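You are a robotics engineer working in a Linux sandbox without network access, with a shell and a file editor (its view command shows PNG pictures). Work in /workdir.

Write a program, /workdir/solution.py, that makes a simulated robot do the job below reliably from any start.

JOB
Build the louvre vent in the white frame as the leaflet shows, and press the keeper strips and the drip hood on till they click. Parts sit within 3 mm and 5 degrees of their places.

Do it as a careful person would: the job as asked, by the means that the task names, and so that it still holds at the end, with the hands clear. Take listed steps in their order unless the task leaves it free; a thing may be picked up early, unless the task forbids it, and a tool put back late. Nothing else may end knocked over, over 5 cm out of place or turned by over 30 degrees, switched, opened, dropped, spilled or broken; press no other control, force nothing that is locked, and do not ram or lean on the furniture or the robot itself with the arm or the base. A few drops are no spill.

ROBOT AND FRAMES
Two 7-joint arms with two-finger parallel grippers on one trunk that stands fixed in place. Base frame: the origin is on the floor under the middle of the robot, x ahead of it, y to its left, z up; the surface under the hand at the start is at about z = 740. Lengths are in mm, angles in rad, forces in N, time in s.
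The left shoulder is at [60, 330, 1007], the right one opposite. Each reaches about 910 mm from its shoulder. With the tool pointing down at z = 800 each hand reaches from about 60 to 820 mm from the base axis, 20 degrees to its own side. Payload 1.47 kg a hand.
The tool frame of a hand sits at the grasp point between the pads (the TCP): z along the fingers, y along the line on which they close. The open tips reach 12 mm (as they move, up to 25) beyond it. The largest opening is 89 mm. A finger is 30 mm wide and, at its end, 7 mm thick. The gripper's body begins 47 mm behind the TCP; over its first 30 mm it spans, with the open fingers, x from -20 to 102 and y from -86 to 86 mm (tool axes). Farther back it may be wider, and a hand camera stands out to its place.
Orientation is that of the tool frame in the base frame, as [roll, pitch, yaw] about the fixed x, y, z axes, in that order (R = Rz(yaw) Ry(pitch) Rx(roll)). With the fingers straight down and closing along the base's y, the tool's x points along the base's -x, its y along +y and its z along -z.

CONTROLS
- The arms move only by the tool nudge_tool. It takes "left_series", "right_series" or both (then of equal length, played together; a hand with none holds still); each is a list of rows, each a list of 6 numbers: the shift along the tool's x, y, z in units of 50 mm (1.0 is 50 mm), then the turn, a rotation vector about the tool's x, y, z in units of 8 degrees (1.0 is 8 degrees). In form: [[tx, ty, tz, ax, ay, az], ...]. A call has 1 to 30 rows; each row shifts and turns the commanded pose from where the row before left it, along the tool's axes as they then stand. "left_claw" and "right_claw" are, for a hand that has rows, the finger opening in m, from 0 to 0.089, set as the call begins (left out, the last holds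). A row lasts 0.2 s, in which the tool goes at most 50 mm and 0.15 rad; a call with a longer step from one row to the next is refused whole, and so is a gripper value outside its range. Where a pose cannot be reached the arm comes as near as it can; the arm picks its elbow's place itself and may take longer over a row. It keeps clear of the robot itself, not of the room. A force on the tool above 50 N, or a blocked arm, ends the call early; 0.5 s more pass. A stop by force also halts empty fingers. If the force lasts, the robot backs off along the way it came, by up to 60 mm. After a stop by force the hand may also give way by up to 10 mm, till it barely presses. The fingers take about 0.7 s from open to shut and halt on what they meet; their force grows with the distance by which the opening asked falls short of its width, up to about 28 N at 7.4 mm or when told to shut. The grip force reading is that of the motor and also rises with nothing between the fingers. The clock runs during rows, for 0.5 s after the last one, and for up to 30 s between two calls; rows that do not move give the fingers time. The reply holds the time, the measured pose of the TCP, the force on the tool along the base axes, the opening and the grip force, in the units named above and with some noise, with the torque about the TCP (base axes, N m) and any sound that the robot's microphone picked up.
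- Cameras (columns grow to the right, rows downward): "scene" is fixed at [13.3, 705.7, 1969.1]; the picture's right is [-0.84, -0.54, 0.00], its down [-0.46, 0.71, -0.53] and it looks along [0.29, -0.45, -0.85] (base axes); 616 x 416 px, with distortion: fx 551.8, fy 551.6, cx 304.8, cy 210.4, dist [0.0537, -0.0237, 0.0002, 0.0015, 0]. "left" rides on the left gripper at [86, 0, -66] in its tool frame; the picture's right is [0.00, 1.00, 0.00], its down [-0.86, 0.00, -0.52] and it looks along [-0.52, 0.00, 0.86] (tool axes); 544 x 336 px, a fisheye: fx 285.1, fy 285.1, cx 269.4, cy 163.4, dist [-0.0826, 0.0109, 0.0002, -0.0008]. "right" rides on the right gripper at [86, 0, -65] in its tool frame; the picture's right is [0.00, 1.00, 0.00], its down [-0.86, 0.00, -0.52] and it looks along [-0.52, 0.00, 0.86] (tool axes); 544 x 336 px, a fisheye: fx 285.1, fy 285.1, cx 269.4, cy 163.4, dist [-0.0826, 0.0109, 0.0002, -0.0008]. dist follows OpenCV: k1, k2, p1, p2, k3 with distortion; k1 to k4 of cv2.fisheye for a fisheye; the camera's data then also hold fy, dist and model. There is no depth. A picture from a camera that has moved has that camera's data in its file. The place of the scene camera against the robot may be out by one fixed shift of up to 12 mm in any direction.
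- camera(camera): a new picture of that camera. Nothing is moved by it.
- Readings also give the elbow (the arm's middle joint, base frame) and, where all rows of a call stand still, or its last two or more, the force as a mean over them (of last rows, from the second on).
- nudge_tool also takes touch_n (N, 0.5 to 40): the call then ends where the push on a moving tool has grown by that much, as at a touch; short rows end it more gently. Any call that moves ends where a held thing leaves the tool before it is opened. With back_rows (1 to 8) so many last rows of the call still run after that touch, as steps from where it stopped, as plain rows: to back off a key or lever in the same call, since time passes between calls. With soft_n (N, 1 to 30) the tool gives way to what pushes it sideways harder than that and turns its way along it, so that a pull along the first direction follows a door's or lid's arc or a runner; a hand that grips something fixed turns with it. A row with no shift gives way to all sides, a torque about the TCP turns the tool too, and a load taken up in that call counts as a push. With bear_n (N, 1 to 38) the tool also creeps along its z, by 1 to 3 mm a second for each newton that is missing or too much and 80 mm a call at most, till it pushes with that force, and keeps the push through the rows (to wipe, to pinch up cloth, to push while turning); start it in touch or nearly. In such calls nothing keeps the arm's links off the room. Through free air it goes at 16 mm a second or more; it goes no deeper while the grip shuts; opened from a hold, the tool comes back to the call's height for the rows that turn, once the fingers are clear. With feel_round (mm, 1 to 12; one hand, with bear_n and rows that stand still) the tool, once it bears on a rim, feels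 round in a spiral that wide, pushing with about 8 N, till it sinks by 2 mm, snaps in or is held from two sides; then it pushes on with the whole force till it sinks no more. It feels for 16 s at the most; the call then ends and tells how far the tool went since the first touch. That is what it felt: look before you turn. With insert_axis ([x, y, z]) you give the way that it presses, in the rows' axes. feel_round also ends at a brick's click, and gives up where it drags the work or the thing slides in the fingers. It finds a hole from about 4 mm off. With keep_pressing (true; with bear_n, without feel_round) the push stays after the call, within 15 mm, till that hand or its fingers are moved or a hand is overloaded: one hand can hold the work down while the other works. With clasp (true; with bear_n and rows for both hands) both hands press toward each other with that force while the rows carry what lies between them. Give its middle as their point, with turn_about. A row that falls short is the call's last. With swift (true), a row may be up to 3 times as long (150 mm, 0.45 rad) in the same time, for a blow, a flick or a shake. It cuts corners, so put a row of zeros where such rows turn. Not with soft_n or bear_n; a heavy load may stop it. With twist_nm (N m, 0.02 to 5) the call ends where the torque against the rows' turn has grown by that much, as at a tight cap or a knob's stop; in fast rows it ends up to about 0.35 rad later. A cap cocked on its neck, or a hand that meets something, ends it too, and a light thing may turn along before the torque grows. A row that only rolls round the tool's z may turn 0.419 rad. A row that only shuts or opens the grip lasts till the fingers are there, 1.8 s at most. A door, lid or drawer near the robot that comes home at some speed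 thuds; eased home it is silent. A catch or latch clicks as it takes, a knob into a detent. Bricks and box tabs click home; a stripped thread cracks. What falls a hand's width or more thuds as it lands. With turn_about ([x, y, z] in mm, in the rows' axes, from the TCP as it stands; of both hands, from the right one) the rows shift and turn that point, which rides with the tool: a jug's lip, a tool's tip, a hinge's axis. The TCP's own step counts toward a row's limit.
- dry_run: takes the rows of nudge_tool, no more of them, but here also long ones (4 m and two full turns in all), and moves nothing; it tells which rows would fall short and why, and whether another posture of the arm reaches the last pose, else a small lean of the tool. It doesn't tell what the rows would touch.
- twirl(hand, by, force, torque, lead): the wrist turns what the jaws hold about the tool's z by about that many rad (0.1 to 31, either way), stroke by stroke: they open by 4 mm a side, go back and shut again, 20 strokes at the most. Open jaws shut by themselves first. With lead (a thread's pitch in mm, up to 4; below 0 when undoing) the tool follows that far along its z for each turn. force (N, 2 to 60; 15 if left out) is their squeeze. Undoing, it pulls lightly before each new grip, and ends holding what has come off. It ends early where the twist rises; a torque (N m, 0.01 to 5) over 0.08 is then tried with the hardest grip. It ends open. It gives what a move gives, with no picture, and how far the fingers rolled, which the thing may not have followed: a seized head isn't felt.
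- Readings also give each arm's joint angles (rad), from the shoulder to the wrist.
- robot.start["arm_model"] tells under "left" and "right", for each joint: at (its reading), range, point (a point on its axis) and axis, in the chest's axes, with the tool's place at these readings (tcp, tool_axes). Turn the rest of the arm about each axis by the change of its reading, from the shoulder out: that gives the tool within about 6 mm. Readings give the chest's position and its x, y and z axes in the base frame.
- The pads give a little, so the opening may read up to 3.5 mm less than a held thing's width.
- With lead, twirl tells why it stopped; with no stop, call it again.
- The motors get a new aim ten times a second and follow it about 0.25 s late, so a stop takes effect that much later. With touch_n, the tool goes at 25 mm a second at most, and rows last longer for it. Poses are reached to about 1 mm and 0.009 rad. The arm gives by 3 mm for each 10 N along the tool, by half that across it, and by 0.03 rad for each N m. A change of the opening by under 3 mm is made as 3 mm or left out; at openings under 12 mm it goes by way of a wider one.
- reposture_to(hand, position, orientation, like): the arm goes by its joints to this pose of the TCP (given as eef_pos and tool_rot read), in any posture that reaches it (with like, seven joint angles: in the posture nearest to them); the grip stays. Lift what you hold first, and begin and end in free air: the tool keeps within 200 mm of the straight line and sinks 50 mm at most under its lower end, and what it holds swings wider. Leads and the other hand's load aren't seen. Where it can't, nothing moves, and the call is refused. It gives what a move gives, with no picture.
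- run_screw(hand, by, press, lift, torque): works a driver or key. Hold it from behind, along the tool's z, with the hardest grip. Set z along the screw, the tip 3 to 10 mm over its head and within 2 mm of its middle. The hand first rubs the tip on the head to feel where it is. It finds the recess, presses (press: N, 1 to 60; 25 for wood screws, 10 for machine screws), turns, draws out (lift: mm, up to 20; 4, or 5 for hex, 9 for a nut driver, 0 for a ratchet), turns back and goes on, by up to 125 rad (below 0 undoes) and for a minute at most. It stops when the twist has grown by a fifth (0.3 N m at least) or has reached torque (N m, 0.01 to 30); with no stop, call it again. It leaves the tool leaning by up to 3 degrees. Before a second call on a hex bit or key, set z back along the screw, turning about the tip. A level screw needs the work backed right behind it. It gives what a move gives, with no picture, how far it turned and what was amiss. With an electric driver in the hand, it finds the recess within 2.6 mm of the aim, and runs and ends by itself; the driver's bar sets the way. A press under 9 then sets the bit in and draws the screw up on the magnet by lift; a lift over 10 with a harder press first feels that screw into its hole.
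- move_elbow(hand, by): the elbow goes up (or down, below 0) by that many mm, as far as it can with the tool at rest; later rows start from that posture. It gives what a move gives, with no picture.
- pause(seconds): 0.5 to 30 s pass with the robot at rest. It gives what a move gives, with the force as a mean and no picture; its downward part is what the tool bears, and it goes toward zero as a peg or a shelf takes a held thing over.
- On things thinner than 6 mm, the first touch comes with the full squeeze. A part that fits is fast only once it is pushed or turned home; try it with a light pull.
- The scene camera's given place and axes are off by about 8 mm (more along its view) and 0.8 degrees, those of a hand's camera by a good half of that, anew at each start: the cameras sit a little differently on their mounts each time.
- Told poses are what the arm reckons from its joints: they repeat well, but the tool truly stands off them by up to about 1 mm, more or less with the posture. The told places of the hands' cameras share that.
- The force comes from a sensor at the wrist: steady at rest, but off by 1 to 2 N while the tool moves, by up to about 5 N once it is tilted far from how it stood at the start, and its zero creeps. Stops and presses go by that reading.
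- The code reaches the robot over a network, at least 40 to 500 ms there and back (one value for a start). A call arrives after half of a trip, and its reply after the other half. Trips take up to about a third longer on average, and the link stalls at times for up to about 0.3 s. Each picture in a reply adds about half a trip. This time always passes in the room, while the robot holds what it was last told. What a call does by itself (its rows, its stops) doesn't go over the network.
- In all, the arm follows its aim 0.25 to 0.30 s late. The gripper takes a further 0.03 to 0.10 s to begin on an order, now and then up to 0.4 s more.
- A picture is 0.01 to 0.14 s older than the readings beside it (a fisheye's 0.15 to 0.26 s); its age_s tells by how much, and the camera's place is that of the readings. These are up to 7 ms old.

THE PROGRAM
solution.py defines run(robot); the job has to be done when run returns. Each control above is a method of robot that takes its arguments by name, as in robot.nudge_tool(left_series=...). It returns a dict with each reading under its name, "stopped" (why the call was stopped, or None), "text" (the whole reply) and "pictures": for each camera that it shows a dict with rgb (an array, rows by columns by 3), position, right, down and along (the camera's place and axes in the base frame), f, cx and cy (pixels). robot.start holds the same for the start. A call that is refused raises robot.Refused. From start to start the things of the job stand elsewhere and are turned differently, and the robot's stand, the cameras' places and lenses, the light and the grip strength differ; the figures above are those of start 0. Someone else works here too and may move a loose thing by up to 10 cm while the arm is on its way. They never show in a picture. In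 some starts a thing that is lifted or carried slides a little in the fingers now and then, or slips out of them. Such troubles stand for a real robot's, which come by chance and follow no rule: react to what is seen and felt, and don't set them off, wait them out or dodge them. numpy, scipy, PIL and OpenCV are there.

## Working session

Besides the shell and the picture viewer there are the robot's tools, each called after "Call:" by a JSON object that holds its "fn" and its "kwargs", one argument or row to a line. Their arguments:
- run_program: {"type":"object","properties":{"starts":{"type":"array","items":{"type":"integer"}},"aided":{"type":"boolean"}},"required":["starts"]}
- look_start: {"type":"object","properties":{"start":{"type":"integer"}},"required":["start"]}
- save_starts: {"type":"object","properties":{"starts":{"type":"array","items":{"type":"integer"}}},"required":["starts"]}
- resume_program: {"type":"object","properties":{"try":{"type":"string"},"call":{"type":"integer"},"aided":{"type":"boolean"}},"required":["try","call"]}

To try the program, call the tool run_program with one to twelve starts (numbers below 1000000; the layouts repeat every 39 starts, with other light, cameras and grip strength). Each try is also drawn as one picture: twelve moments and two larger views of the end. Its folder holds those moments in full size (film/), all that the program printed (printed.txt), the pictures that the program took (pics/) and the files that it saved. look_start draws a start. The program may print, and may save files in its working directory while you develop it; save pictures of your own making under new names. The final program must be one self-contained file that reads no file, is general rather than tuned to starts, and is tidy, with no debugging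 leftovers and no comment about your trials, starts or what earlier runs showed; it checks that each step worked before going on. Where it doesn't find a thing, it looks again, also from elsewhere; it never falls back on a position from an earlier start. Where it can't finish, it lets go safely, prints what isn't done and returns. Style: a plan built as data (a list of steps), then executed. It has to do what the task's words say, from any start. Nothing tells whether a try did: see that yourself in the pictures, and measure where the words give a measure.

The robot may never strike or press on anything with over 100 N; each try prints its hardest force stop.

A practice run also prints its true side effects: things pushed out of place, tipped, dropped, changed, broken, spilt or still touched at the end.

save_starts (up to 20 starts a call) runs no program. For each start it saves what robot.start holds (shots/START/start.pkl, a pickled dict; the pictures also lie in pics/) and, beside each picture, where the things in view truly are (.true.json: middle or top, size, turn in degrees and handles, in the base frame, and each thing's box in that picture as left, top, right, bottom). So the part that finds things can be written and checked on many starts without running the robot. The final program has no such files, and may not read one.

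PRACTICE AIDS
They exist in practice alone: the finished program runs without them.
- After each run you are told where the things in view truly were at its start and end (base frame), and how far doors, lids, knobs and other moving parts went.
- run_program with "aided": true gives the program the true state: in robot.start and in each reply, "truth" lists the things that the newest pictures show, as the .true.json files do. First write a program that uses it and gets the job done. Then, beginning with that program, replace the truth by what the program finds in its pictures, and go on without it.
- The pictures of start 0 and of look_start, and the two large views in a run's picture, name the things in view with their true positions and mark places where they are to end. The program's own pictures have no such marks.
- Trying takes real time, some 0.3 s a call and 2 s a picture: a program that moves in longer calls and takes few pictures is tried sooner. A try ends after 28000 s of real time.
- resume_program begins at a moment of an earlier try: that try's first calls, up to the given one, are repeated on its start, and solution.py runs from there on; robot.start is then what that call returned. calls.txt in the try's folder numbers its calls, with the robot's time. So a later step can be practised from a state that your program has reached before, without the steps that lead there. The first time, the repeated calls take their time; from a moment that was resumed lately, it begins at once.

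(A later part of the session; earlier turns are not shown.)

```bash
cd /workdir; cat src/d_robot.py src/e_plan.py
```

```text
# ---------------------------------------------------------------- arms and hands

UPPER_ARM, FOREARM = np.array([52.5, 0, 293]), np.array([-77.5, 0, 342.5])
WRIST, TOOL_LENGTH = np.array([-76, 0, 97.0]), 149.8
JOINT_LOW = np.array([-3.054, -2.024, -3.054, 0.76, -3.054, -0.7, -3.054])  # short of folding the hand back
JOINT_HIGH = np.array([3.054, 2.059, 3.054, 3.159, 3.054, 3.106, 3.054])
ROW_UNITS = np.array([50, 50, 50, 8, 8, 8])
WIDE_OPEN = 89


class Trouble(Exception):
    """Something did not go as planned."""


class Jam(Trouble):
    """A part is stuck where it cannot be taken out again."""


def about(axis, angles):
    """Rotation matrices for an array of joint angles."""
    i, j = {'y': (2, 0), 'z': (0, 1)}[axis]
    matrices = np.tile(np.eye(3), np.shape(angles) + (1, 1))
    matrices[..., i, i] = matrices[..., j, j] = np.cos(angles)
    matrices[..., j, i], matrices[..., i, j] = np.sin(angles), -np.sin(angles)
    return matrices


def wrapped(angles):
    return (angles + np.pi) % (2 * np.pi) - np.pi


def camera_at(position, azimuth, tilt):
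    """The tool pose that puts the camera at the position, tilted from straight down toward the azimuth."""
    facing = turn('z', azimuth) @ turn('y', CAMERA_TILT - tilt) @ DOWN
    return shift(*position) @ facing @ shift(*-CAMERA_MOUNT[:3, 3])


class Arm:
    """The kinematics of one arm."""

    def __init__(self, side):
        self.side, self.outward = side, 1 if side == 'left' else -1
        self.shoulder = np.array([60, 330 * self.outward, 1007.0])
        self.signs = np.array([-self.outward, 1] * 4)[:7]

    def chain(self, joints):
        """The tool's pose and the places of elbow and wrist, for one posture or many."""
        angles = (joints * self.signs).T
        upper = about('z', angles[0]) @ about('y', angles[1]) @ about('z', angles[2])
        fore = upper @ about('y', angles[3])
        flange = fore @ about('z', angles[4]) @ about('y', angles[5])
        elbow = self.shoulder + upper @ UPPER_ARM
        wrist = elbow + fore @ FOREARM
        tool = np.tile(np.eye(4), joints.shape[:-1] + (1, 1))
        tool[..., :3, :3] = flange @ about('z', angles[6] + np.pi)
        tool[..., :3, 3] = wrist + flange @ (WRIST + [0, 0, TOOL_LENGTH])
        return tool, elbow, wrist

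    def postures(self, tool):
        """Joint angles that give the tool this pose, for a close series of angles of the last joint."""
        q7 = np.linspace(-3.05, 3.05, 240)
        flange = tool[:3, :3] @ about('z', -q7 - np.pi)
        reach = tool[:3, 3] - flange @ (WRIST + [0, 0, TOOL_LENGTH]) - self.shoulder
        bend = ((reach ** 2).sum(1) - UPPER_ARM @ UPPER_ARM - FOREARM @ FOREARM) / (2 * norm(UPPER_ARM) * norm(FOREARM))
        q4 = math.atan2(*UPPER_ARM[::2]) - math.atan2(*FOREARM[::2]) + np.arccos(np.clip(bend, -1, 1))
        in_forearm, in_flange = about('y', -q4) @ UPPER_ARM + FOREARM, np.einsum('nji,nj->ni', flange, reach)
        sine = -in_flange[:, 1] / in_forearm[:, 0]
        fits = (abs(bend) < 1) & (abs(sine) < 1)
        q4, q7, flange, in_forearm, in_flange, sine = (v[fits] for v in (q4, q7, flange, in_forearm, in_flange, sine))
        found = []
        for q5 in (np.arcsin(sine), wrapped(np.pi - np.arcsin(sine))):
            q6 = wrapped(np.arctan2(np.cos(q5) * in_forearm[:, 0], in_forearm[:, 2])
                         - np.arctan2(in_flange[:, 0], in_flange[:, 2]))
            upper = flange @ about('y', -q6) @ about('z', -q5) @ about('y', -q4)
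            for s in (1, -1):
                q1, q2 = np.arctan2(s * upper[:, 1, 2], s * upper[:, 0, 2]), s * np.arccos(upper[:, 2, 2].clip(-1, 1))
                found.append(np.c_[q1, q2, np.arctan2(s * upper[:, 2, 1], -s * upper[:, 2, 0]), q4, q5, q6, q7])
        joints = np.vstack(found) * self.signs
        return joints[((joints > JOINT_LOW) & (joints < JOINT_HIGH)).all(1)]

    def strain(self, joints):
        """How awkward postures are: near the joints' limits, twisted, or with a low elbow."""
        margin = np.minimum(joints - JOINT_LOW, JOINT_HIGH - joints)
        sag = np.maximum(0, 1200 - self.chain(joints)[1][..., 2]) / 150
        return np.maximum(0, 0.5 - margin) ** 2 @ [20, 20, 20, 10, 20, 20, 20] + sag ** 2 \
            + joints ** 2 @ [0.1, 0, 0.3, 0, 0.3, 0, 0]

    def effort(self, *tools):
        """The least strain with which the hardest of the poses can be held; infinite if it is out of reach."""
        return max(self.strain(self.postures(tool)).min(initial=math.inf) for tool in tools)

    def follow(self, tools):
        """The postures for the first pose, and for each the mean cost of going on through the others."""
        options = self.postures(tools[-1])
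        costs = self.strain(options)
        for tool in reversed(tools[:-1]):
            earlier = self.postures(tool)
            onward = costs + 4 * cdist(earlier, options, 'sqeuclidean')
            options, costs = earlier, self.strain(earlier) + onward.min(1, initial=math.inf)
        return options, costs / len(tools)

    def ranked_postures(self, tools, near):
        """Yields a few unlike postures for the first pose from which the others follow smoothly, best first."""
        options, costs = self.follow(tools)
        costs = costs + 0.2 * ((options - near) ** 2).sum(1)
        for _ in range(5):
            if costs.min(initial=math.inf) < math.inf:
                best = options[costs.argmin()]
                yield best
                costs[abs(options - best).max(1) < 0.7] = math.inf


class Hand(Arm):
    """One hand of the robot. It keeps the pose last commanded (aim) and what it holds (load, in tool axes)."""

    def __init__(self, robot, side, readings):
        super().__init__(side)
        self.robot, self.readings = robot, readings
        self.mount, self.offsets, self.calibrated = CAMERA_MOUNT, np.zeros(7), False
        self.aim, self.load, self.clicks = self.pose, None, 0
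        resting = self.postures(shift(300, 560 * self.outward, 1080) @ turn('z', -40 * self.outward) @ DOWN)
        self.rest = resting[self.strain(resting).argmin()]

    def reading(self, name):
        return np.array(self.readings[f'{self.side}_{name}'], float)

    @property
    def leverage(self):
        """How the tool shifts and turns, in its own axes, for a degree of each joint."""
        tool, *others = self.chain(self.joints + np.radians(np.eye(8, 7, -1) / 100))[0]
        return 100 * np.array([difference(tool, other) for other in others])

    @property
    def pose(self):
        """The tool's pose as told, put right for the offsets of the joints."""
        told = shift(*self.reading('eef_pos'))
        told[:3, :3] = Rotation.from_euler('xyz', self.reading('tool_rot')).as_matrix()
        return told @ motion(self.offsets @ self.leverage)

    @property
    def joints(self):
        return self.reading('joint angles')

    @property
    def gap(self):
        return float(self.reading('finger_gap'))

    def call(self, control, **arguments):
        """Works a control of the robot; gives the reason why it stopped early, or an empty text."""
        reply = getattr(self.robot, control)(**arguments)
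        self.readings.update(reply)
        self.clicks += bool(re.search(r'heard.*(snap|click)', reply['text']))
        return reply['stopped'] or ''

    def give_up(self, reason):
        self.aim = self.pose
        raise Trouble(f'the {self.side} hand was stopped: {reason}')

    def move(self, goal, stride=40.0, touch=None, opening=None, still=0):
        """Goes straight to the goal, by stride mm a row; tells whether a touch of so many N ended the move."""
        start, way = self.aim, difference(self.aim, goal)
        poses = between(start, goal, stride, 7) + [goal] * still
        rows = [(difference(a, b) / ROW_UNITS).round(6).tolist() for a, b in zip(poses, poses[1:])]
        options = {'touch_n': touch} if touch else {}
        if opening is not None:
            options[f'{self.side}_claw'] = opening / 1000
        for first in range(0, len(rows), 30):
            reason = self.call('nudge_tool', **{f'{self.side}_series': rows[first:first + 30]}, **options)
            if touch and "row's line" in reason:
                done = difference(start, self.pose)[:3] @ way[:3] / (way[:3] @ way[:3])
                self.aim = start @ motion(way * np.clip(done, 0, 1))
                return True
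            if reason:
                self.give_up(reason)
        self.aim = goal
        return False

    def correct(self, goal):
        """The aim that brings the tool to the goal, in view of how it now stands off its aim."""
        return goal @ inv(self.pose) @ self.aim

    def grip(self, opening):
        """Sets the opening; should something slip from between the fingers meanwhile, they go on."""
        for _ in range(3):
            with contextlib.suppress(Trouble):
                return self.move(self.aim, opening=opening)
        return self.move(self.aim, opening=opening)

    def swing(self, joints):
        """Goes by the joints to a posture."""
        tool = self.chain(joints)[0]
        reason = self.call('reposture_to', hand=self.side, position=tool[:3, 3].tolist(), like=joints.tolist(),
                           orientation=Rotation.from_matrix(tool[:3, :3]).as_euler('xyz').tolist())
        if reason:
            self.give_up(reason)
        self.aim = tool @ motion(self.offsets @ self.leverage)

    def feel(self):
        """Force and torque (N mm) on the tool at rest, in the base axes."""
        self.call('pause', seconds=0.6)
        return np.array([self.reading('ft_force'), 1000 * self.reading('torque')])

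    def bear(self, push, free):
        """Presses with a force, given in the base axes, till that is reached or something clicks, and eases off.

        The arm gives unevenly, so it is steered by how the force differs from its reading in free air.
        """
        start, clicks = self.aim, self.clicks
        with contextlib.suppress(Trouble):
            for _ in range(14):
                missing = push + self.reading('ft_force') - free
                if self.clicks > clicks or missing @ unit(push) < 3:
                    break
                self.move(shift(*np.clip(0.25 * missing, -6, 6)) @ self.aim, stride=3, still=1)
        self.move(start, stride=6)

    def shoot(self):
        self.call('pause', seconds=0.6)
        return Shot(self, self.robot.camera(camera=self.side)['pictures'][self.side])


# ---------------------------------------------------------------- grasps and the plan

@functools.cache
def hand_shape(gap):
    return Shape(hand_prisms(gap), 6)


def clearance(shape, pose, things):
    """How near a shape at this pose comes to the nearest of the things, up to 60 mm."""
    points, least = moved(pose, shape.points), 60.0
    for thing in things:
        local, hull = moved(inv(thing.pose), points), thing.kind.hull
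        near = ((local > hull.low - least) & (local < hull.high + least)).all(1)
        if near.any():
            least = min(least, hull.distance(local[near]).min(), shape.distance(moved(inv(pose), thing.outline())).min())
    return least


@dataclass(eq=False)
class Grasp:
    tool: np.ndarray      # in the part's axes
    width: float
    opening: float
    closing: float
    cost: float
    upset: np.ndarray     # how the closing fingers turn the part

    def taking(self, part):
        """The part's pose once the fingers have closed on it."""
        return part.pose @ self.upset


def pinches(width, opening, top, tips, offsets, pitches, yaws=(0, 180), closing=0):
    """Grasps across a part, with the lowest corner of the fingers at one of the heights in tips.

    Offsets shift the pinched patch from the part's middle and pitches lean the hand, both toward its camera.
    The first of each series is the one preferred.
    """
    for tip, offset, pitch, yaw in itertools.product(tips, offsets, pitches, yaws):
        tool = shift(z=tip + 15 * abs(math.sin(math.radians(pitch)))) @ turn('y', -pitch) @ shift(z=tip_reach(width))
        pad = moved(tool, np.mgrid[-14.5:15, 0:1, 0.5:40].reshape(3, -1).T - [0, 0, tip_reach(width)])
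        middle = pad[pad[:, 2] < top, 0].mean()
        cost = 0.3 * abs(tip - tips[0]) + 0.08 * abs(offset) + 0.06 * abs(pitch - pitches[0])
        yield Grasp(turn('z', yaw) @ shift(-offset - middle) @ tool @ DOWN, width, opening, closing, cost, np.eye(4))


def upsetting(grasps, axis, angles, cost, height=0):
    """Grasps that come at a far part askew, and so turn it about an axis at this height."""
    return [replace(grasp, upset=turn_about(axis, angle, (0, 0, height)), cost=grasp.cost + cost + abs(angle) / 10)
            for grasp in grasps for angle in angles]


GRASPS = {
    SCREEN: [*pinches(3.5, 20, 17, (5.7,), (0,), (0, -15, 15, -30), (90, 270))],
    COMB: [*pinches(12, 24, COMB_HEIGHT, (29,), (0, 27, -27, 54), (0, -15, 15, -30, -45)),
           *upsetting(pinches(12, 28, COMB_HEIGHT, (29,), (0, 27), (0, -15, -30)), 'x', (8, -8, 12, -12), 10, 38)],
    SLAT: [*pinches(3, 12, 38, (19, 24), (0, 20, -20), (0, -15, 15, -30))],
    KEEPER: [*pinches(19, 27, 12.4, (3, 6.5), (0, 25, -25, 50, -50), (0, -15, 15, -30, -45))],
    HOOD: [*pinches(24.8, 32, 6, (-15, -11), (45, -45, 54, -54), (0, -15, 15, -30, -45))],
}
MAKESHIFT = {KEEPER: [*pinches(19, 23.5, 12.4, (6.5,), (90, -90), (0, -15, 15, -30))]}  # to get it out of a tight place
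# The hood's sloping lip holds only by its very edge, so on the table it can just be slid; it is lifted by an overhang.
SLIDING = [*pinches(24.8, 34, 3, (1,), (0,), (0, -15, -30, -45), closing=15)]
TURNING = upsetting(pinches(20, 52, 8, (1,), (0,), (-45,), closing=12), 'z', (25, -25, 40, -40), 0)
FINGER_TIPS = [*pinches(0, 0, 1.2, (0,), (0,), (0, -15, 15, -30, 30, -45))]

AS_IT_IS = (np.eye(4),)
EITHER_END = (np.eye(4), turn('z', 180))
LEANING = tuple(turn_about('x', angle, (0, -7.5, 11)) for angle in (0, 4, 8, 12))


@dataclass
class Step:
    task: str
    kind: Kind
    seat: np.ndarray      # where the part belongs, in the frame's axes
    way: tuple            # heights over the seat: start of the way in, places to feel that it runs free, end
    slack: float          # so far short of the end it may be let go
    top: np.ndarray       # where the finger tips feel for the seated part, in its axes
    variants: tuple = AS_IT_IS  # turns of the part on its way in that do as well
    push: float = 0       # with so many N a part that clicks is pushed while it is still held
    presses: tuple = ()   # places along a part that clicks at which the finger tips press it home
    firmness: float = 0   # and with so many N
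    sweep: np.ndarray = None  # the line along which the finger tips meet a raised end of a slat


def slot(k):
    """The seat of the slat in slot k, counted from the red block."""
    mouth = shift(FIRST_SLOT + k * SLOT_PITCH, 0, FLOOR + COMB_HEIGHT)
    return mouth @ turn('y', -SLOT_LEAN) @ turn('z', 90) @ shift(z=-44)


SIDES = (('left', 1), ('right', -1))
UPRIGHT = turn('x', SLOT_LEAN)
PLAN = [
    Step('lay the insect screen into the frame', SCREEN, shift(z=FLOOR), (56, 42, 0), 10,
         shift(z=17) @ turn('z', 90), EITHER_END),
    *[Step(f'stand a comb along the {side} wall', COMB, shift(0, s * (COMB_SEAT - 0.7), FLOOR), (56, 42, 22, 0), 3.5,
           shift(2, 0, COMB_HEIGHT)) for side, s in SIDES],
    *[Step(f'slide slat {SLOT_COUNT - k} into its slots', SLAT, slot(k), (56, 5), 20,
           shift(z=38), EITHER_END, sweep=shift(0, -4, 49)) for k in range(SLOT_COUNT - 1, 0, -1)],
    Step('start the last slat in its slots by the near wall and let it slide home', SLAT, slot(0), (56, 25.5), 8,
         shift(0, -1.5, 38) @ UPRIGHT @ shift(y=3), EITHER_END, sweep=shift(z=47) @ UPRIGHT @ shift(y=2.5)),
    *[Step(f'press a keeper strip onto the {side} comb', KEEPER, shift(0, s * COMB_SEAT, 56.7), (18, 0), 11,
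           shift(z=12.4), EITHER_END, push=22, presses=(0, 70, -70), firmness=32) for side, s in SIDES],
    Step('press the drip hood onto the far wall', HOOD, shift(116.1, 0, 48) @ turn('z', -90), (22, 3), 6.5,
         shift(0, -7.5, 14.7) @ turn('z', 90), LEANING, presses=(0, 45, -45), firmness=38),
]
```

```bash
cd /workdir; cat src/f_bench.py
```

```text
# ---------------------------------------------------------------- getting about and looking

AIR = 105     # hands travel so high over the table
REACH = 1000  # and get at nothing farther ahead than this


def obstacle(*limits):
    shape = Shape([box(*limits)], 20)
    return Kind('obstacle', shape, shape, '', 0, [])


RACKS = {SLAT: obstacle(-62, 62, -15, 15, 0, SLAT_RACK_HEIGHT), COMB: obstacle(-58, 58, -20, 20, 0, 16)}
TABLE_TOP, ARM_BASE = obstacle(-2, 900, -900, 900, -40, 0), obstacle(-75, 75, -75, 75, -300, 60)


class Bench:
    """The two hands and what they know of the table."""

    def __init__(self, robot):
        readings = dict(robot.start)
        self.hands = [Hand(robot, side, readings) for side in ('right', 'left')]
        self.table, self.frame, self.top = TABLE_HEIGHT, None, None
        self.fixed, self.loose, self.racks = [], [], {}
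        self.bases = [Thing(ARM_BASE, shift(*hand.shoulder)) for hand in self.hands]

    def things(self, but=None):
        return [thing for thing in self.fixed + self.loose if thing is not but]

    def obstacles(self, but):
        return [*self.things(but), *self.racks.values(), *self.bases]

    @staticmethod
    def bodies(gap, load, tool):
        return [(hand_shape(round(gap)), tool)] + ([(load.kind.hull, tool @ load.pose)] if load else [])

    def height(self, gap, load, tool):
        """How far the lowest point of a hand and its load is over the table."""
        return min(moved(pose, shape.points)[:, 2].min() for shape, pose in self.bodies(gap, load, tool)) - self.table

    def on_table(self, pose):
        return shift(*pose[:2, 3], self.table) @ turn('z', heading(pose))

    def raised(self, gap, load, tool):
        return shift(z=max(0, AIR - self.height(gap, load, tool))) @ tool

    def is_free(self, hand, postures):
        """Whether arm, hand and load stay in free air in all of these postures."""
        for tool, elbow, wrist in zip(*hand.chain(postures)):
            links = np.vstack([np.linspace(elbow, wrist, 5), np.linspace(wrist, (tool @ shift(z=-150))[:3, 3], 3)])
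            if self.height(hand.gap, hand.load, tool) < AIR - 22 or links[:, 2].min() < self.table + 140:
                return False
            if any(thing.distance(links).min() < 70 for thing in self.fixed):
                return False
            if any(clearance(*body, self.fixed) < 10 for body in self.bodies(hand.gap, hand.load, tool)):
                return False
        return True

    def routes(self, hand, end):
        """Yields the straight swing, then detours that pass higher and nearer to the shoulder."""
        yield [end]
        middle = (hand.joints + end) / 2
        tool = hand.chain(middle)[0]
        inward = unit((hand.shoulder - tool[:3, 3]) * [1, 1, 0])
        for up, back in ((60, 0), (60, 80), (140, 80), (140, 170), (220, 220)):
            options = hand.postures(shift(*inward * back) @ shift(z=up) @ self.raised(hand.gap, hand.load, tool))
            if len(options):
                yield [options[norm(options - middle, axis=1).argmin()], end]
        yield [hand.rest, end]

    def free_routes(self, hand, end):
        for route in self.routes(hand, end):
            if self.is_free(hand, np.vstack([np.linspace(a, b, 16)[1:] for a, b in zip([hand.joints, *route], route)])):
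                yield route

    def swing_to(self, hand, postures, opening=None):
        """Lifts the hand into free air, sets its opening, and swings it to the first posture to which there is a way."""
        lifted = self.raised(hand.gap, hand.load, hand.aim)
        if lifted[2, 3] > hand.aim[2, 3] + 5:
            hand.move(lifted, stride=25)
        if opening is not None and abs(hand.gap - opening) > 1:
            hand.grip(opening)
        for joints in postures:
            for route in itertools.islice(self.free_routes(hand, joints), 2):
                with contextlib.suppress(hand.robot.Refused):
                    for posture in route:
                        hand.swing(posture)
                    return
        raise Trouble(f'the {hand.side} hand finds no free way')

    def park(self, but=None):
        for hand in self.hands:
            if hand is not but and abs(hand.joints - hand.rest).max() > 0.2:
                self.swing_to(hand, [hand.rest])

    def travel(self, hand, tools, opening=None):
        """Takes the hand to the first pose, ready for the others; the other hand makes room."""
        self.park(but=hand)
        self.swing_to(hand, hand.ranked_postures(tools, hand.joints), opening)

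    def viewpoints(self, hand, point, distance, tilts):
        """Yields strain and tool pose for the ways in which the hand's camera can look at a point."""
        for azimuth, tilt in itertools.product(range(-180, 180, 30), tilts):
            back = (turn('z', azimuth) @ turn('y', -tilt))[:3, 2]
            tool = camera_at(point + distance * back, azimuth, tilt + 6)
            strain = hand.effort(tool)
            if strain < 6 and self.height(WIDE_OPEN, None, tool) > AIR \
                    and clearance(hand_shape(WIDE_OPEN), tool, self.fixed) > 35:
                yield strain + norm(difference(hand.aim, tool)[3:]) / 300, tool

    def look(self, point, count=1, distance=280, tilts=(5, 20, 35), hands=None):
        """Pictures of a point from up to so many sides, taken by the hand that gets there more easily."""
        for distance, tilts in ((distance, tilts), (distance + 80, (35, 50)), (distance + 180, (50, 60))):
            choices = [(hand, list(self.viewpoints(hand, point, distance, tilts))) for hand in hands or self.hands]
            hand, views = max(choices, key=lambda choice: sum(1 / (1 + strain) for strain, _ in choice[1]))
            if views:
                break
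        chosen = []
        while views and len(chosen) < count:
            scores = [min([norm(difference(tool, other)[3:]) for other in chosen], default=0) / 20 - strain
                      for strain, tool in views]
            chosen.append(views.pop(np.argmax(scores))[1])
        return self.pictures(hand, sorted(chosen, key=heading))

    def pictures(self, hand, tools):
        shots = []
        for tool in tools:
            with contextlib.suppress(Trouble):
                self.travel(hand, [tool], WIDE_OPEN)
                shots.append(hand.shoot())
        return shots

    def sweep(self, x):
        """Pictures of the whole table from higher up than anything on it."""
        views = ((400, -15, 15), (140, 0, 15), (140, 0, 42), (300, -15, 42))
        return [shot for hand in self.hands for shot in self.pictures(
            hand, [camera_at((x, y * hand.outward, 1150), azimuth * hand.outward, tilt) for y, azimuth, tilt in views])]

    def find_frame(self):
        """Finds the frame and calibrates both arms and their cameras on it, keeping off whatever stands behind it."""
        shots = []
        for x, least_support in ((430, 0.8), (500, 0.77), (360, 0.72)):
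            shots += self.sweep(x)
            for frame in search(FRAME, 1, shots, (300, 850, -350, 400), self.table, [])[:1]:
                self.fixed = [frame, Thing(LEAFLET, frame.pose @ shift(140) @ turn('z', -90))]
                for hand in self.hands:
                    shots += self.look(frame.pose[:3, 3] + [0, 0, 30], 6, 290, (5, 20, 35, 50), [hand])
                pose = calibrate(self.hands, shots, FRAME.shape, frame.pose, least_support)
                if pose is not None:
                    frame.pose, self.frame, self.table = pose, frame, pose[2, 3]
                    return shots
        raise Trouble('the frame is not to be found')

    def scan(self, count=1, distance=330):
        """Pictures of the table all round the frame."""
        spots = ((-40, -300), (250, -300), (250, 0), (250, 300), (-40, 280), (-130, 0))
        return [shot for x, y in spots for shot in self.look(self.frame.pose[:3, 3] + [x, y, 0], count, distance)]

    def table_area(self):
        return self.top.pose[0, 3] - 70, REACH, -640, 700

    def survey(self, kinds):
        """Finds the frame, the leaflet, the table's edge and so many parts of each kind."""
        shots = self.find_frame()
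        for leaflet in search(LEAFLET, 1, shots, (self.frame.pose[0, 3], 1080, -640, 700), self.table, [self.frame])[:1]:
            self.fixed = [self.frame, leaflet]
        shots += self.scan()
        self.top = Thing(TABLE_TOP, table_edge(shots, self.frame.pose))
        for kind, count in kinds.items():
            self.loose += search(kind, count, shots, self.table_area(), self.table, self.things())[:count]
        self.racks = {part: Thing(RACKS[part.kind], part.pose @ shift(z=self.table - part.pose[2, 3]))
                      for part in self.loose if part.pose[2, 3] > self.table + 2}

    def find_again(self, kind, last_seen):
        """Looks for a part round the places where it was last seen, then all over the table."""
        for x, y, _ in last_seen:
            area = x - 230, min(x + 230, REACH), y - 230, y + 230
            yield from search(kind, 1, self.look(np.array([x, y, self.table]), 3), area, self.table, self.things())[:1]
        yield from search(kind, 2, self.scan(2, 300), self.table_area(), self.table, self.things())[:2]
```

```bash
cd /workdir; cat src/g_job.py
```

```text
# ---------------------------------------------------------------- building

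@dataclass
class Carry:
    hand: Hand
    grasp: Grasp
    variant: np.ndarray = None  # how the part is turned on its way into its seat, if it goes there
    track: tuple = ()           # else the poses through which it goes to a spot where it is taken anew


SURE = 2.0  # the merit of a part that has been in a hand
PLAY_IN_HAND = {COMB: (1, 0.3, 3, 0.4, 2, 0.4), HOOD: (0.05, 1.5, 3, 5, 2, 0.5)}  # shifts and turns, in the part's axes


def handiest(costs):
    """Of the holds whose costs are given, the three cheapest of each hand."""
    ranked = sorted(costs, key=lambda hold: (hold[0].side, costs[hold]))
    return [hold for _, holds in itertools.groupby(ranked, lambda hold: hold[0]) for hold in list(holds)[:3]]


class Builder(Bench):
    """Picks the parts up and builds them in."""

    def __init__(self, robot):
        super().__init__(robot)
        self.in_hand, self.hand_at_frame = None, None

    @property
    def clicks(self):
        return sum(hand.clicks for hand in self.hands)

    def course(self, grasp, kind, poses):
        """The tool poses that hold a part in the given poses, after one in free air over the first."""
        tools = [pose @ grasp.tool for pose in poses]
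        return [self.raised(grasp.opening, kind and Thing(kind, inv(grasp.tool)), tools[0]), *tools]

    def cost(self, hand, grasp, part, poses):
        """How awkward it is to hold the part in a series of poses; infinite where it cannot be done."""
        above, *_, tool = self.course(grasp, part.kind, poses)
        strain = hand.effort(above, tool)
        if strain > 8:
            return math.inf
        room = clearance(hand_shape(grasp.opening), tool, [self.top, *self.obstacles(part)])
        if room < 0.3 or clearance(hand_shape(grasp.opening), above, self.fixed) < 12:
            return math.inf
        return strain + max(0, 3 - room)

    def holds(self, part, grasps):
        """The cost of each hand and grasp that can take the part where it is."""
        costs = {(hand, grasp): grasp.cost + self.cost(hand, grasp, part, [grasp.taking(part)])
                 for hand in self.hands for grasp in grasps}
        return {hold: cost for hold, cost in costs.items() if cost < math.inf}

    def way_in(self, step, variant):
        return [self.frame.pose @ step.seat @ variant @ shift(z=height) for height in step.way]

    def seating(self, hold, part, step):
        """The cost of leading the part into its seat with this hold, and the variant that is best for that."""
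        costs = [40 * math.sqrt(1 - variant[2, 2]) + self.cost(*hold, part, self.way_in(step, variant))
                 for variant in step.variants]
        return min(costs), step.variants[np.argmin(costs)]

    def relays(self, part, picks, ends):
        """Yields cost and carry for the ways to set a part down at a spot from which it can go to its seat."""
        firsts, seconds = handiest(picks), handiest(ends)
        for x, y, angle in itertools.product(range(-90, 211, 60), (-330, -260, -190, 190, 260, 330), range(0, 360, 30)):
            spot = self.frame.pose @ shift(x, y) @ turn('z', angle)
            if clearance(part.kind.hull, spot, self.obstacles(part)) > 40:
                onward = min((ends[hold] + self.cost(*hold, part, [spot]) for hold in seconds), default=math.inf)
                for hold in firsts if onward < math.inf else ():
                    yield onward + picks[hold] + self.cost(*hold, part, [spot]), Carry(*hold, track=(spot,))

    def tracks(self, part, ends):
        """Yields cost and track for the ways to slide a part over the table's edge, or at least nearer to it."""
        for y in (-320, -285, -355):
            corners = [shift(*(self.frame.pose @ shift(x, y) - part.pose)[:3, 3]) @ part.pose for x in (90, 180)]
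            if norm((corners[0] - part.pose)[:3, 3]) > 80:
                yield 40, (corners[0],)
            for angle in (0, 180):
                end = self.top.pose @ shift(20, y) @ turn('z', angle)
                onward = min((cost + self.cost(*hold, part, [end]) for hold, cost in ends.items()), default=math.inf)
                yield from ((onward, track) for track in [(end,), *[(corner, end) for corner in corners]])

    def slides(self, part, ends):
        """Yields cost and carry for the free tracks along which a hand can slide the part."""
        firsts = self.holds(part, SLIDING)
        for cost, track in self.tracks(part, ends):
            poses = [pose for a, b in zip((part.pose, *track), track) for pose in between(a, b, 25, 15)[1:]]
            rooms = [clearance(part.kind.hull, pose, self.obstacles(part)) for pose in poses]
            for hand, grasp in handiest(firsts) if cost < math.inf and min(rooms) > 3 else ():
                tools = [pose @ grasp.tool for pose in (part.pose, *poses[::-3][::-1])]
                effort = hand.follow(tools)[1].min(initial=math.inf) * len(tools) / 3 + 30 / min(rooms)
                yield cost + grasp.cost + effort + sum(self.cost(hand, grasp, part, [pose]) for pose in track), \
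                    Carry(hand, grasp, track=track)

    def turns(self, part):
        """Yields cost and carry for the ways to turn a far part on the spot, so that a leaning hand can take it."""
        for (hand, grasp), cost in self.holds(part, TURNING).items():
            if clearance(part.kind.hull, grasp.taking(part), self.obstacles(part)) > 3:
                yield cost, Carry(hand, grasp, track=(grasp.taking(part),))

    def choices(self, part, step):
        """Yields groups of costs and carries: first those that lead straight into the seat, then the roundabout."""
        picks = self.holds(part, GRASPS[part.kind])
        seatings = {hold: self.seating(hold, part, step) for hold in picks}
        yield [(picks[hold] + cost, Carry(*hold, variant)) for hold, (cost, variant) in seatings.items()]
        ends = {hold: self.seating(hold, part, step)[0] + hold[1].cost
                for hold in itertools.product(self.hands, GRASPS[part.kind])}
        ends = {hold: cost for hold, cost in ends.items() if cost < math.inf}
        picks.update(self.holds(part, MAKESHIFT.get(part.kind, ())))
        yield self.slides(part, ends) if part.kind is HOOD else self.relays(part, picks, ends)
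        yield self.turns(part)

    def plan_carry(self, part, step):
        """The best way to take the part on toward its seat, or None if it is out of reach."""
        for options in self.choices(part, step):
            cost, carry = min(options, key=lambda option: option[0], default=(math.inf, None))
            if cost < math.inf:
                return carry
        return None

    def look_over(self, part, carry):
        """Brings the hand over the part, the last joint a quarter turn off, and takes a picture from the side."""
        hand, course = carry.hand, self.course(carry.grasp, part.kind, [carry.grasp.taking(part)])
        self.park(but=hand)
        turned = [joints - np.eye(7)[6] * math.copysign(math.pi / 2, joints[6]) * s
                  for joints in hand.ranked_postures(course, hand.joints) for s in (1, -1)]
        try:
            self.swing_to(hand, [joints for joints in turned if abs(joints[6]) < JOINT_HIGH[6]], WIDE_OPEN)
        except Trouble:
            return self.look(part.pose[:3, 3], 2, 240)
        return [hand.shoot()]

    def confirm(self, part, shots):
        """Corrects the part's pose from close by; tells whether it is there at all.

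        Unless the part has been moved, its heading is better known from the many earlier pictures.
        """
        shape, others, trials = part.kind.shape, self.things(part), []
        for across, angle in ((0, 0), (5, 0), (-5, 0), (10, 0), (-10, 0), (0, 6), (0, -6)):
            rough = fit_on_plane(shots, shape, part.pose @ slide((0, across, 0, angle)), others, (5, 3, 1.5))[0]
            trials.append(fit_on_plane(shots, shape, slid_along(shots, shape, rough, others), others, (2, 1, 0.7)))
        new_pose, new_fit = max(trials, key=lambda trial: trial[1].support)
        part.pose, fit = fit_on_plane(shots, shape, part.pose, others, (2, 1.5, 1, 1), (3, 3, 1, 0.005))
        if new_fit.support > fit.support + (0 if norm(difference(part.pose, new_pose)) > 3 else 0.15):
            part.pose, fit = new_pose, new_fit
        return fit.support > 0.52

    def candidates(self, kind):
        """Yields the surest of the known parts of a kind, then those that a new search turns up."""
        known = sorted([part for part in self.loose if part.kind is kind], key=lambda part: -part.merit)[:1]
        yield from known
        for part in self.find_again(kind, [part.pose[:3, 3] for part in known]):
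            self.loose.append(part)
            yield part

    def approach(self, step):
        """Ends with a hand over a part that has just been seen in its place; gives the part and the carry."""
        for part in self.candidates(step.kind):
            for _ in range(4):
                carry, before = self.plan_carry(part, step), part.pose
                if carry is None or not self.confirm(part, self.look_over(part, carry)):
                    break
                cost = self.cost(carry.hand, carry.grasp, part, [carry.grasp.taking(part)])
                if norm(difference(before, part.pose)) < 6 and cost < math.inf:
                    return part, carry
            self.loose.remove(part)
            if part.merit < SURE:
                self.racks.pop(part, None)
        raise Trouble(f'no {step.kind.name} is to be found within reach')

    def leave(self, part, pose):
        """Notes where a part has been left; it is the next of its kind to be taken."""
        part.pose, part.merit = pose, SURE
        if part not in self.loose:
            self.loose.append(part)

    @staticmethod
    def descend(hand, goal, stride=5.0):
        """Moves toward the goal for as long as it gets on; gives the distance that is left."""
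        left = math.inf
        while True:
            touched = hand.move(goal, stride, touch=4)
            before, left = left, norm(difference(hand.pose, goal)[:3])
            if not touched or left > before - 1:
                return left

    @staticmethod
    def check_grip(hand, grasp):
        if not (max(1.2, grasp.width - 3.5) < hand.gap < grasp.width + 2.5 and hand.reading('grip_force') > 6):
            raise Trouble('the part is not in the fingers')

    def pick_up(self, part, hand, grasp):
        above, tool = self.course(grasp, part.kind, [grasp.taking(part)])
        self.travel(hand, [above, tool], grasp.opening)
        hand.move(shift(z=55) @ tool, stride=25)
        if self.descend(hand, tool) > 4:
            raise Trouble(f'something keeps the hand from the {part.kind.name}')
        hand.grip(grasp.closing)
        hand.load = Thing(part.kind, motion(difference(hand.pose, tool) * [1, 0, 1, 0, 1, 0]) @ inv(grasp.tool))
        self.in_hand = part, hand, grasp
        self.loose.remove(part)
        self.check_grip(hand, grasp)
        hand.move(shift(z=25) @ tool, stride=8)
        if self.height(grasp.opening, None, tool) < 0:
            hand.move(shift(50, 0, 55) @ tool, stride=12)
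        hand.move(self.raised(hand.gap, hand.load, hand.aim), stride=20)
        self.check_grip(hand, grasp)

    def slide(self, part, hand, grasp, track):
        """Pinches the part with the finger tips on the table, and slides it along the track as far as it goes."""
        poses = [pose for a, b in zip((grasp.taking(part), *track), track) for pose in between(a, b, 80, 30)]
        above, tool, *onward = self.course(grasp, None, poses)
        self.travel(hand, [above, tool, *onward], grasp.opening)
        self.descend(hand, shift(z=3) @ tool)
        hand.move(shift(z=-5) @ tool, stride=1, touch=3)
        height = (hand.pose - tool)[2, 3]
        if height > 2:
            raise Trouble(f'something keeps the hand from the {part.kind.name}')
        hand.move(shift(z=height - 1.5) @ tool)
        hand.grip(grasp.closing)
        with contextlib.suppress(Trouble):
            for pose in track:
                if hand.move(shift(z=height - 1) @ pose @ grasp.tool, stride=5, touch=20):
                    break
        reached = hand.pose @ inv(grasp.tool)
        self.leave(part, self.on_table(reached))
        hand.grip(grasp.opening)

    def release(self, hand, grasp):
        hand.grip(grasp.opening)
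        hand.load, self.in_hand = None, None

    def set_down(self, spot):
        part, hand, grasp = self.in_hand
        self.travel(hand, self.course(grasp, part.kind, [spot]))
        self.check_grip(hand, grasp)
        self.descend(hand, spot @ shift(z=-1) @ inv(hand.load.pose), 3)
        self.release(hand, grasp)
        self.leave(part, spot)

    @staticmethod
    def measure(hand):
        """Corrects from a picture how the load sits in the hand."""
        shot, load = hand.shoot(), hand.load
        starts = [load.pose @ shift(z=-slid) for slid in (0, 4, 8, 12, 16)]
        fits = [fit_edges([shot], load.kind.shape, lambda values, _: inv(hand.mount) @ start @ motion(values),
                          PLAY_IN_HAND[load.kind], (6, 4, 2, 1, 0.7)) for start in starts]
        best = np.argmax([fit.support for fit in fits])
        load.pose = starts[best] @ motion(fits[best].values)

    def lead_in(self, hand, way, step):
        """Leads the load along its way. Gives None if it got in, else the torque about its cross axis."""
        tools = [pose @ inv(hand.load.pose) for pose in way]
        hand.move(shift(z=8) @ tools[0], stride=10, still=2)
        aims = [hand.correct(tool) for tool in tools]
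        self.descend(hand, aims[0], 4)
        free, clicks = hand.feel(), hand.clicks
        for aim in aims[1:]:
            left = self.descend(hand, aim, 2.5)
            torque = (hand.feel() - free)[1] @ way[0][:3, 1]
            if left > step.slack or (abs(torque) > 200 and aim is not aims[-1]):
                return torque
        if step.push:
            hand.bear(np.array([0, 0, -step.push]), free[0])
        return torque if step.push and hand.clicks == clicks and left > 2 else None

    def build_in(self, step, variant):
        part, hand, grasp = self.in_hand
        self.travel(hand, self.course(grasp, part.kind, self.way_in(step, variant)))
        above, along = hand.aim, 0.0
        for across in (0, 0, 0.8, -0.8, 1.6, -1.6):
            self.check_grip(hand, grasp)
            if part.kind in PLAY_IN_HAND:
                self.measure(hand)
            way = [pose @ shift(along, across) for pose in self.way_in(step, variant)]
            torque = self.lead_in(hand, way, step)
            if torque is None:
                break
            along += 0.7 * np.sign(torque) * (abs(torque) > 100)
            hand.move(way[0] @ inv(hand.load.pose), stride=5)
            hand.move(above, stride=10)
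        else:
            raise Trouble(f'the {part.kind.name} does not go in')
        self.release(hand, grasp)
        self.leave(part, way[-1] @ shift(z=-step.way[-1]) @ inv(variant))
        hand.move(way[-1] @ shift(z=35) @ inv(way[-1]) @ hand.aim, stride=8)

    def stroke(self, part, start, end, push=0):
        """Moves shut finger tips from start through end till they touch, and pushes on with so many N.

        Gives how far short of the end they stay.
        """
        costs = {(hand, tips): tips.cost + self.cost(hand, tips, part, [start, end]) + 3 * (hand is not self.hand_at_frame)
                 for hand in self.hands for tips in FINGER_TIPS}
        hand, tips = min(costs, key=costs.get)
        if costs[hand, tips] == math.inf:
            raise Trouble(f'the finger tips cannot get at the {part.kind.name}')
        direction = unit(end[:3, 3] - start[:3, 3])
        self.travel(hand, self.course(tips, None, [start, end]), 0)
        hand.move(start @ tips.tool, stride=12, still=2)
        free = hand.reading('ft_force')
        if hand.move(shift(*direction * 10) @ end @ tips.tool, stride=2, touch=5) and push:
            hand.bear(direction * push, free)
        short = direction @ (end @ tips.tool - hand.pose)[:3, 3]
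        hand.move(start @ tips.tool, stride=10)
        return short

    def press(self, part, spot, push=0):
        """Presses on a spot of the part; gives how much higher than in its seat the part is there."""
        height = self.stroke(part, part.pose @ spot @ shift(z=22), part.pose @ spot, push)
        if height < -2.5:
            raise Trouble(f'the {part.kind.name} has been lost')
        return height

    def settle(self, part, step, clicks):
        """Presses the part home, if need be after sweeping a raised end off a wall; tells whether it is seated."""
        for _ in range(3 if step.sweep is not None else 1):
            for along in step.presses:
                if self.clicks == clicks:
                    self.press(part, shift(along) @ step.top, step.firmness)
            height = self.press(part, step.top)
            if height < 2.5 and (not step.presses or self.clicks > clicks):
                return True
            for end in (1, -1) if step.sweep is not None else ():
                self.stroke(part, *[part.pose @ shift(end * along) @ step.sweep for along in (125, 95)])
        self.leave(part, part.pose @ shift(z=height))
        return False

    def attempt(self, step):
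        for _ in range(5):
            part, carry = self.approach(step)
            if carry.grasp in SLIDING + TURNING:
                self.slide(part, carry.hand, carry.grasp, carry.track)
                continue
            self.pick_up(part, carry.hand, carry.grasp)
            if not carry.track:
                break
            self.set_down(carry.track[-1])
        else:
            raise Trouble(f'the {part.kind.name} cannot be brought to the frame')
        clicks, self.hand_at_frame = self.clicks, carry.hand
        self.build_in(step, carry.variant)
        if not self.settle(part, step, clicks):
            raise (Jam if part.kind is SLAT else Trouble)(f'the {part.kind.name} is not in its seat')
        self.loose.remove(part)
        self.fixed.append(part)

    def let_go(self):
        """Puts back what a hand still holds, or else down where it is, and notes where it was left."""
        if self.in_hand is not None:
            part, hand, grasp = self.in_hand
            with contextlib.suppress(Trouble):
                self.check_grip(hand, grasp)
                return self.set_down(grasp.taking(part))
            with contextlib.suppress(Trouble):
                self.check_grip(hand, grasp)
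                self.descend(hand, shift(z=-self.height(hand.gap, hand.load, hand.aim)) @ hand.aim)
            below = self.on_table(hand.pose @ hand.load.pose)
            self.leave(part, below if norm((below - part.pose)[:2, 3]) > 30 else grasp.taking(part))
            self.release(hand, grasp)

    def carry_out(self, step):
        for attempts_left in reversed(range(8)):
            try:
                return self.attempt(step)
            except Trouble as trouble:
                self.let_go()
                if isinstance(trouble, Jam) or not attempts_left:
                    raise


def run(robot):
    builder, steps = Builder(robot), list(PLAN)
    try:
        builder.survey({kind: sum(step.kind is kind for step in steps) for kind in (SCREEN, COMB, KEEPER, HOOD, SLAT)})
        while steps:
            builder.carry_out(steps[0])
            steps.pop(0)
        print('The louvre vent is built.')
    except (Trouble, robot.Refused) as trouble:
        print(f'Stopped: {trouble}. Not done: ' + '; '.join(step.task for step in steps))
    with contextlib.suppress(Trouble, robot.Refused):
        builder.park()
```

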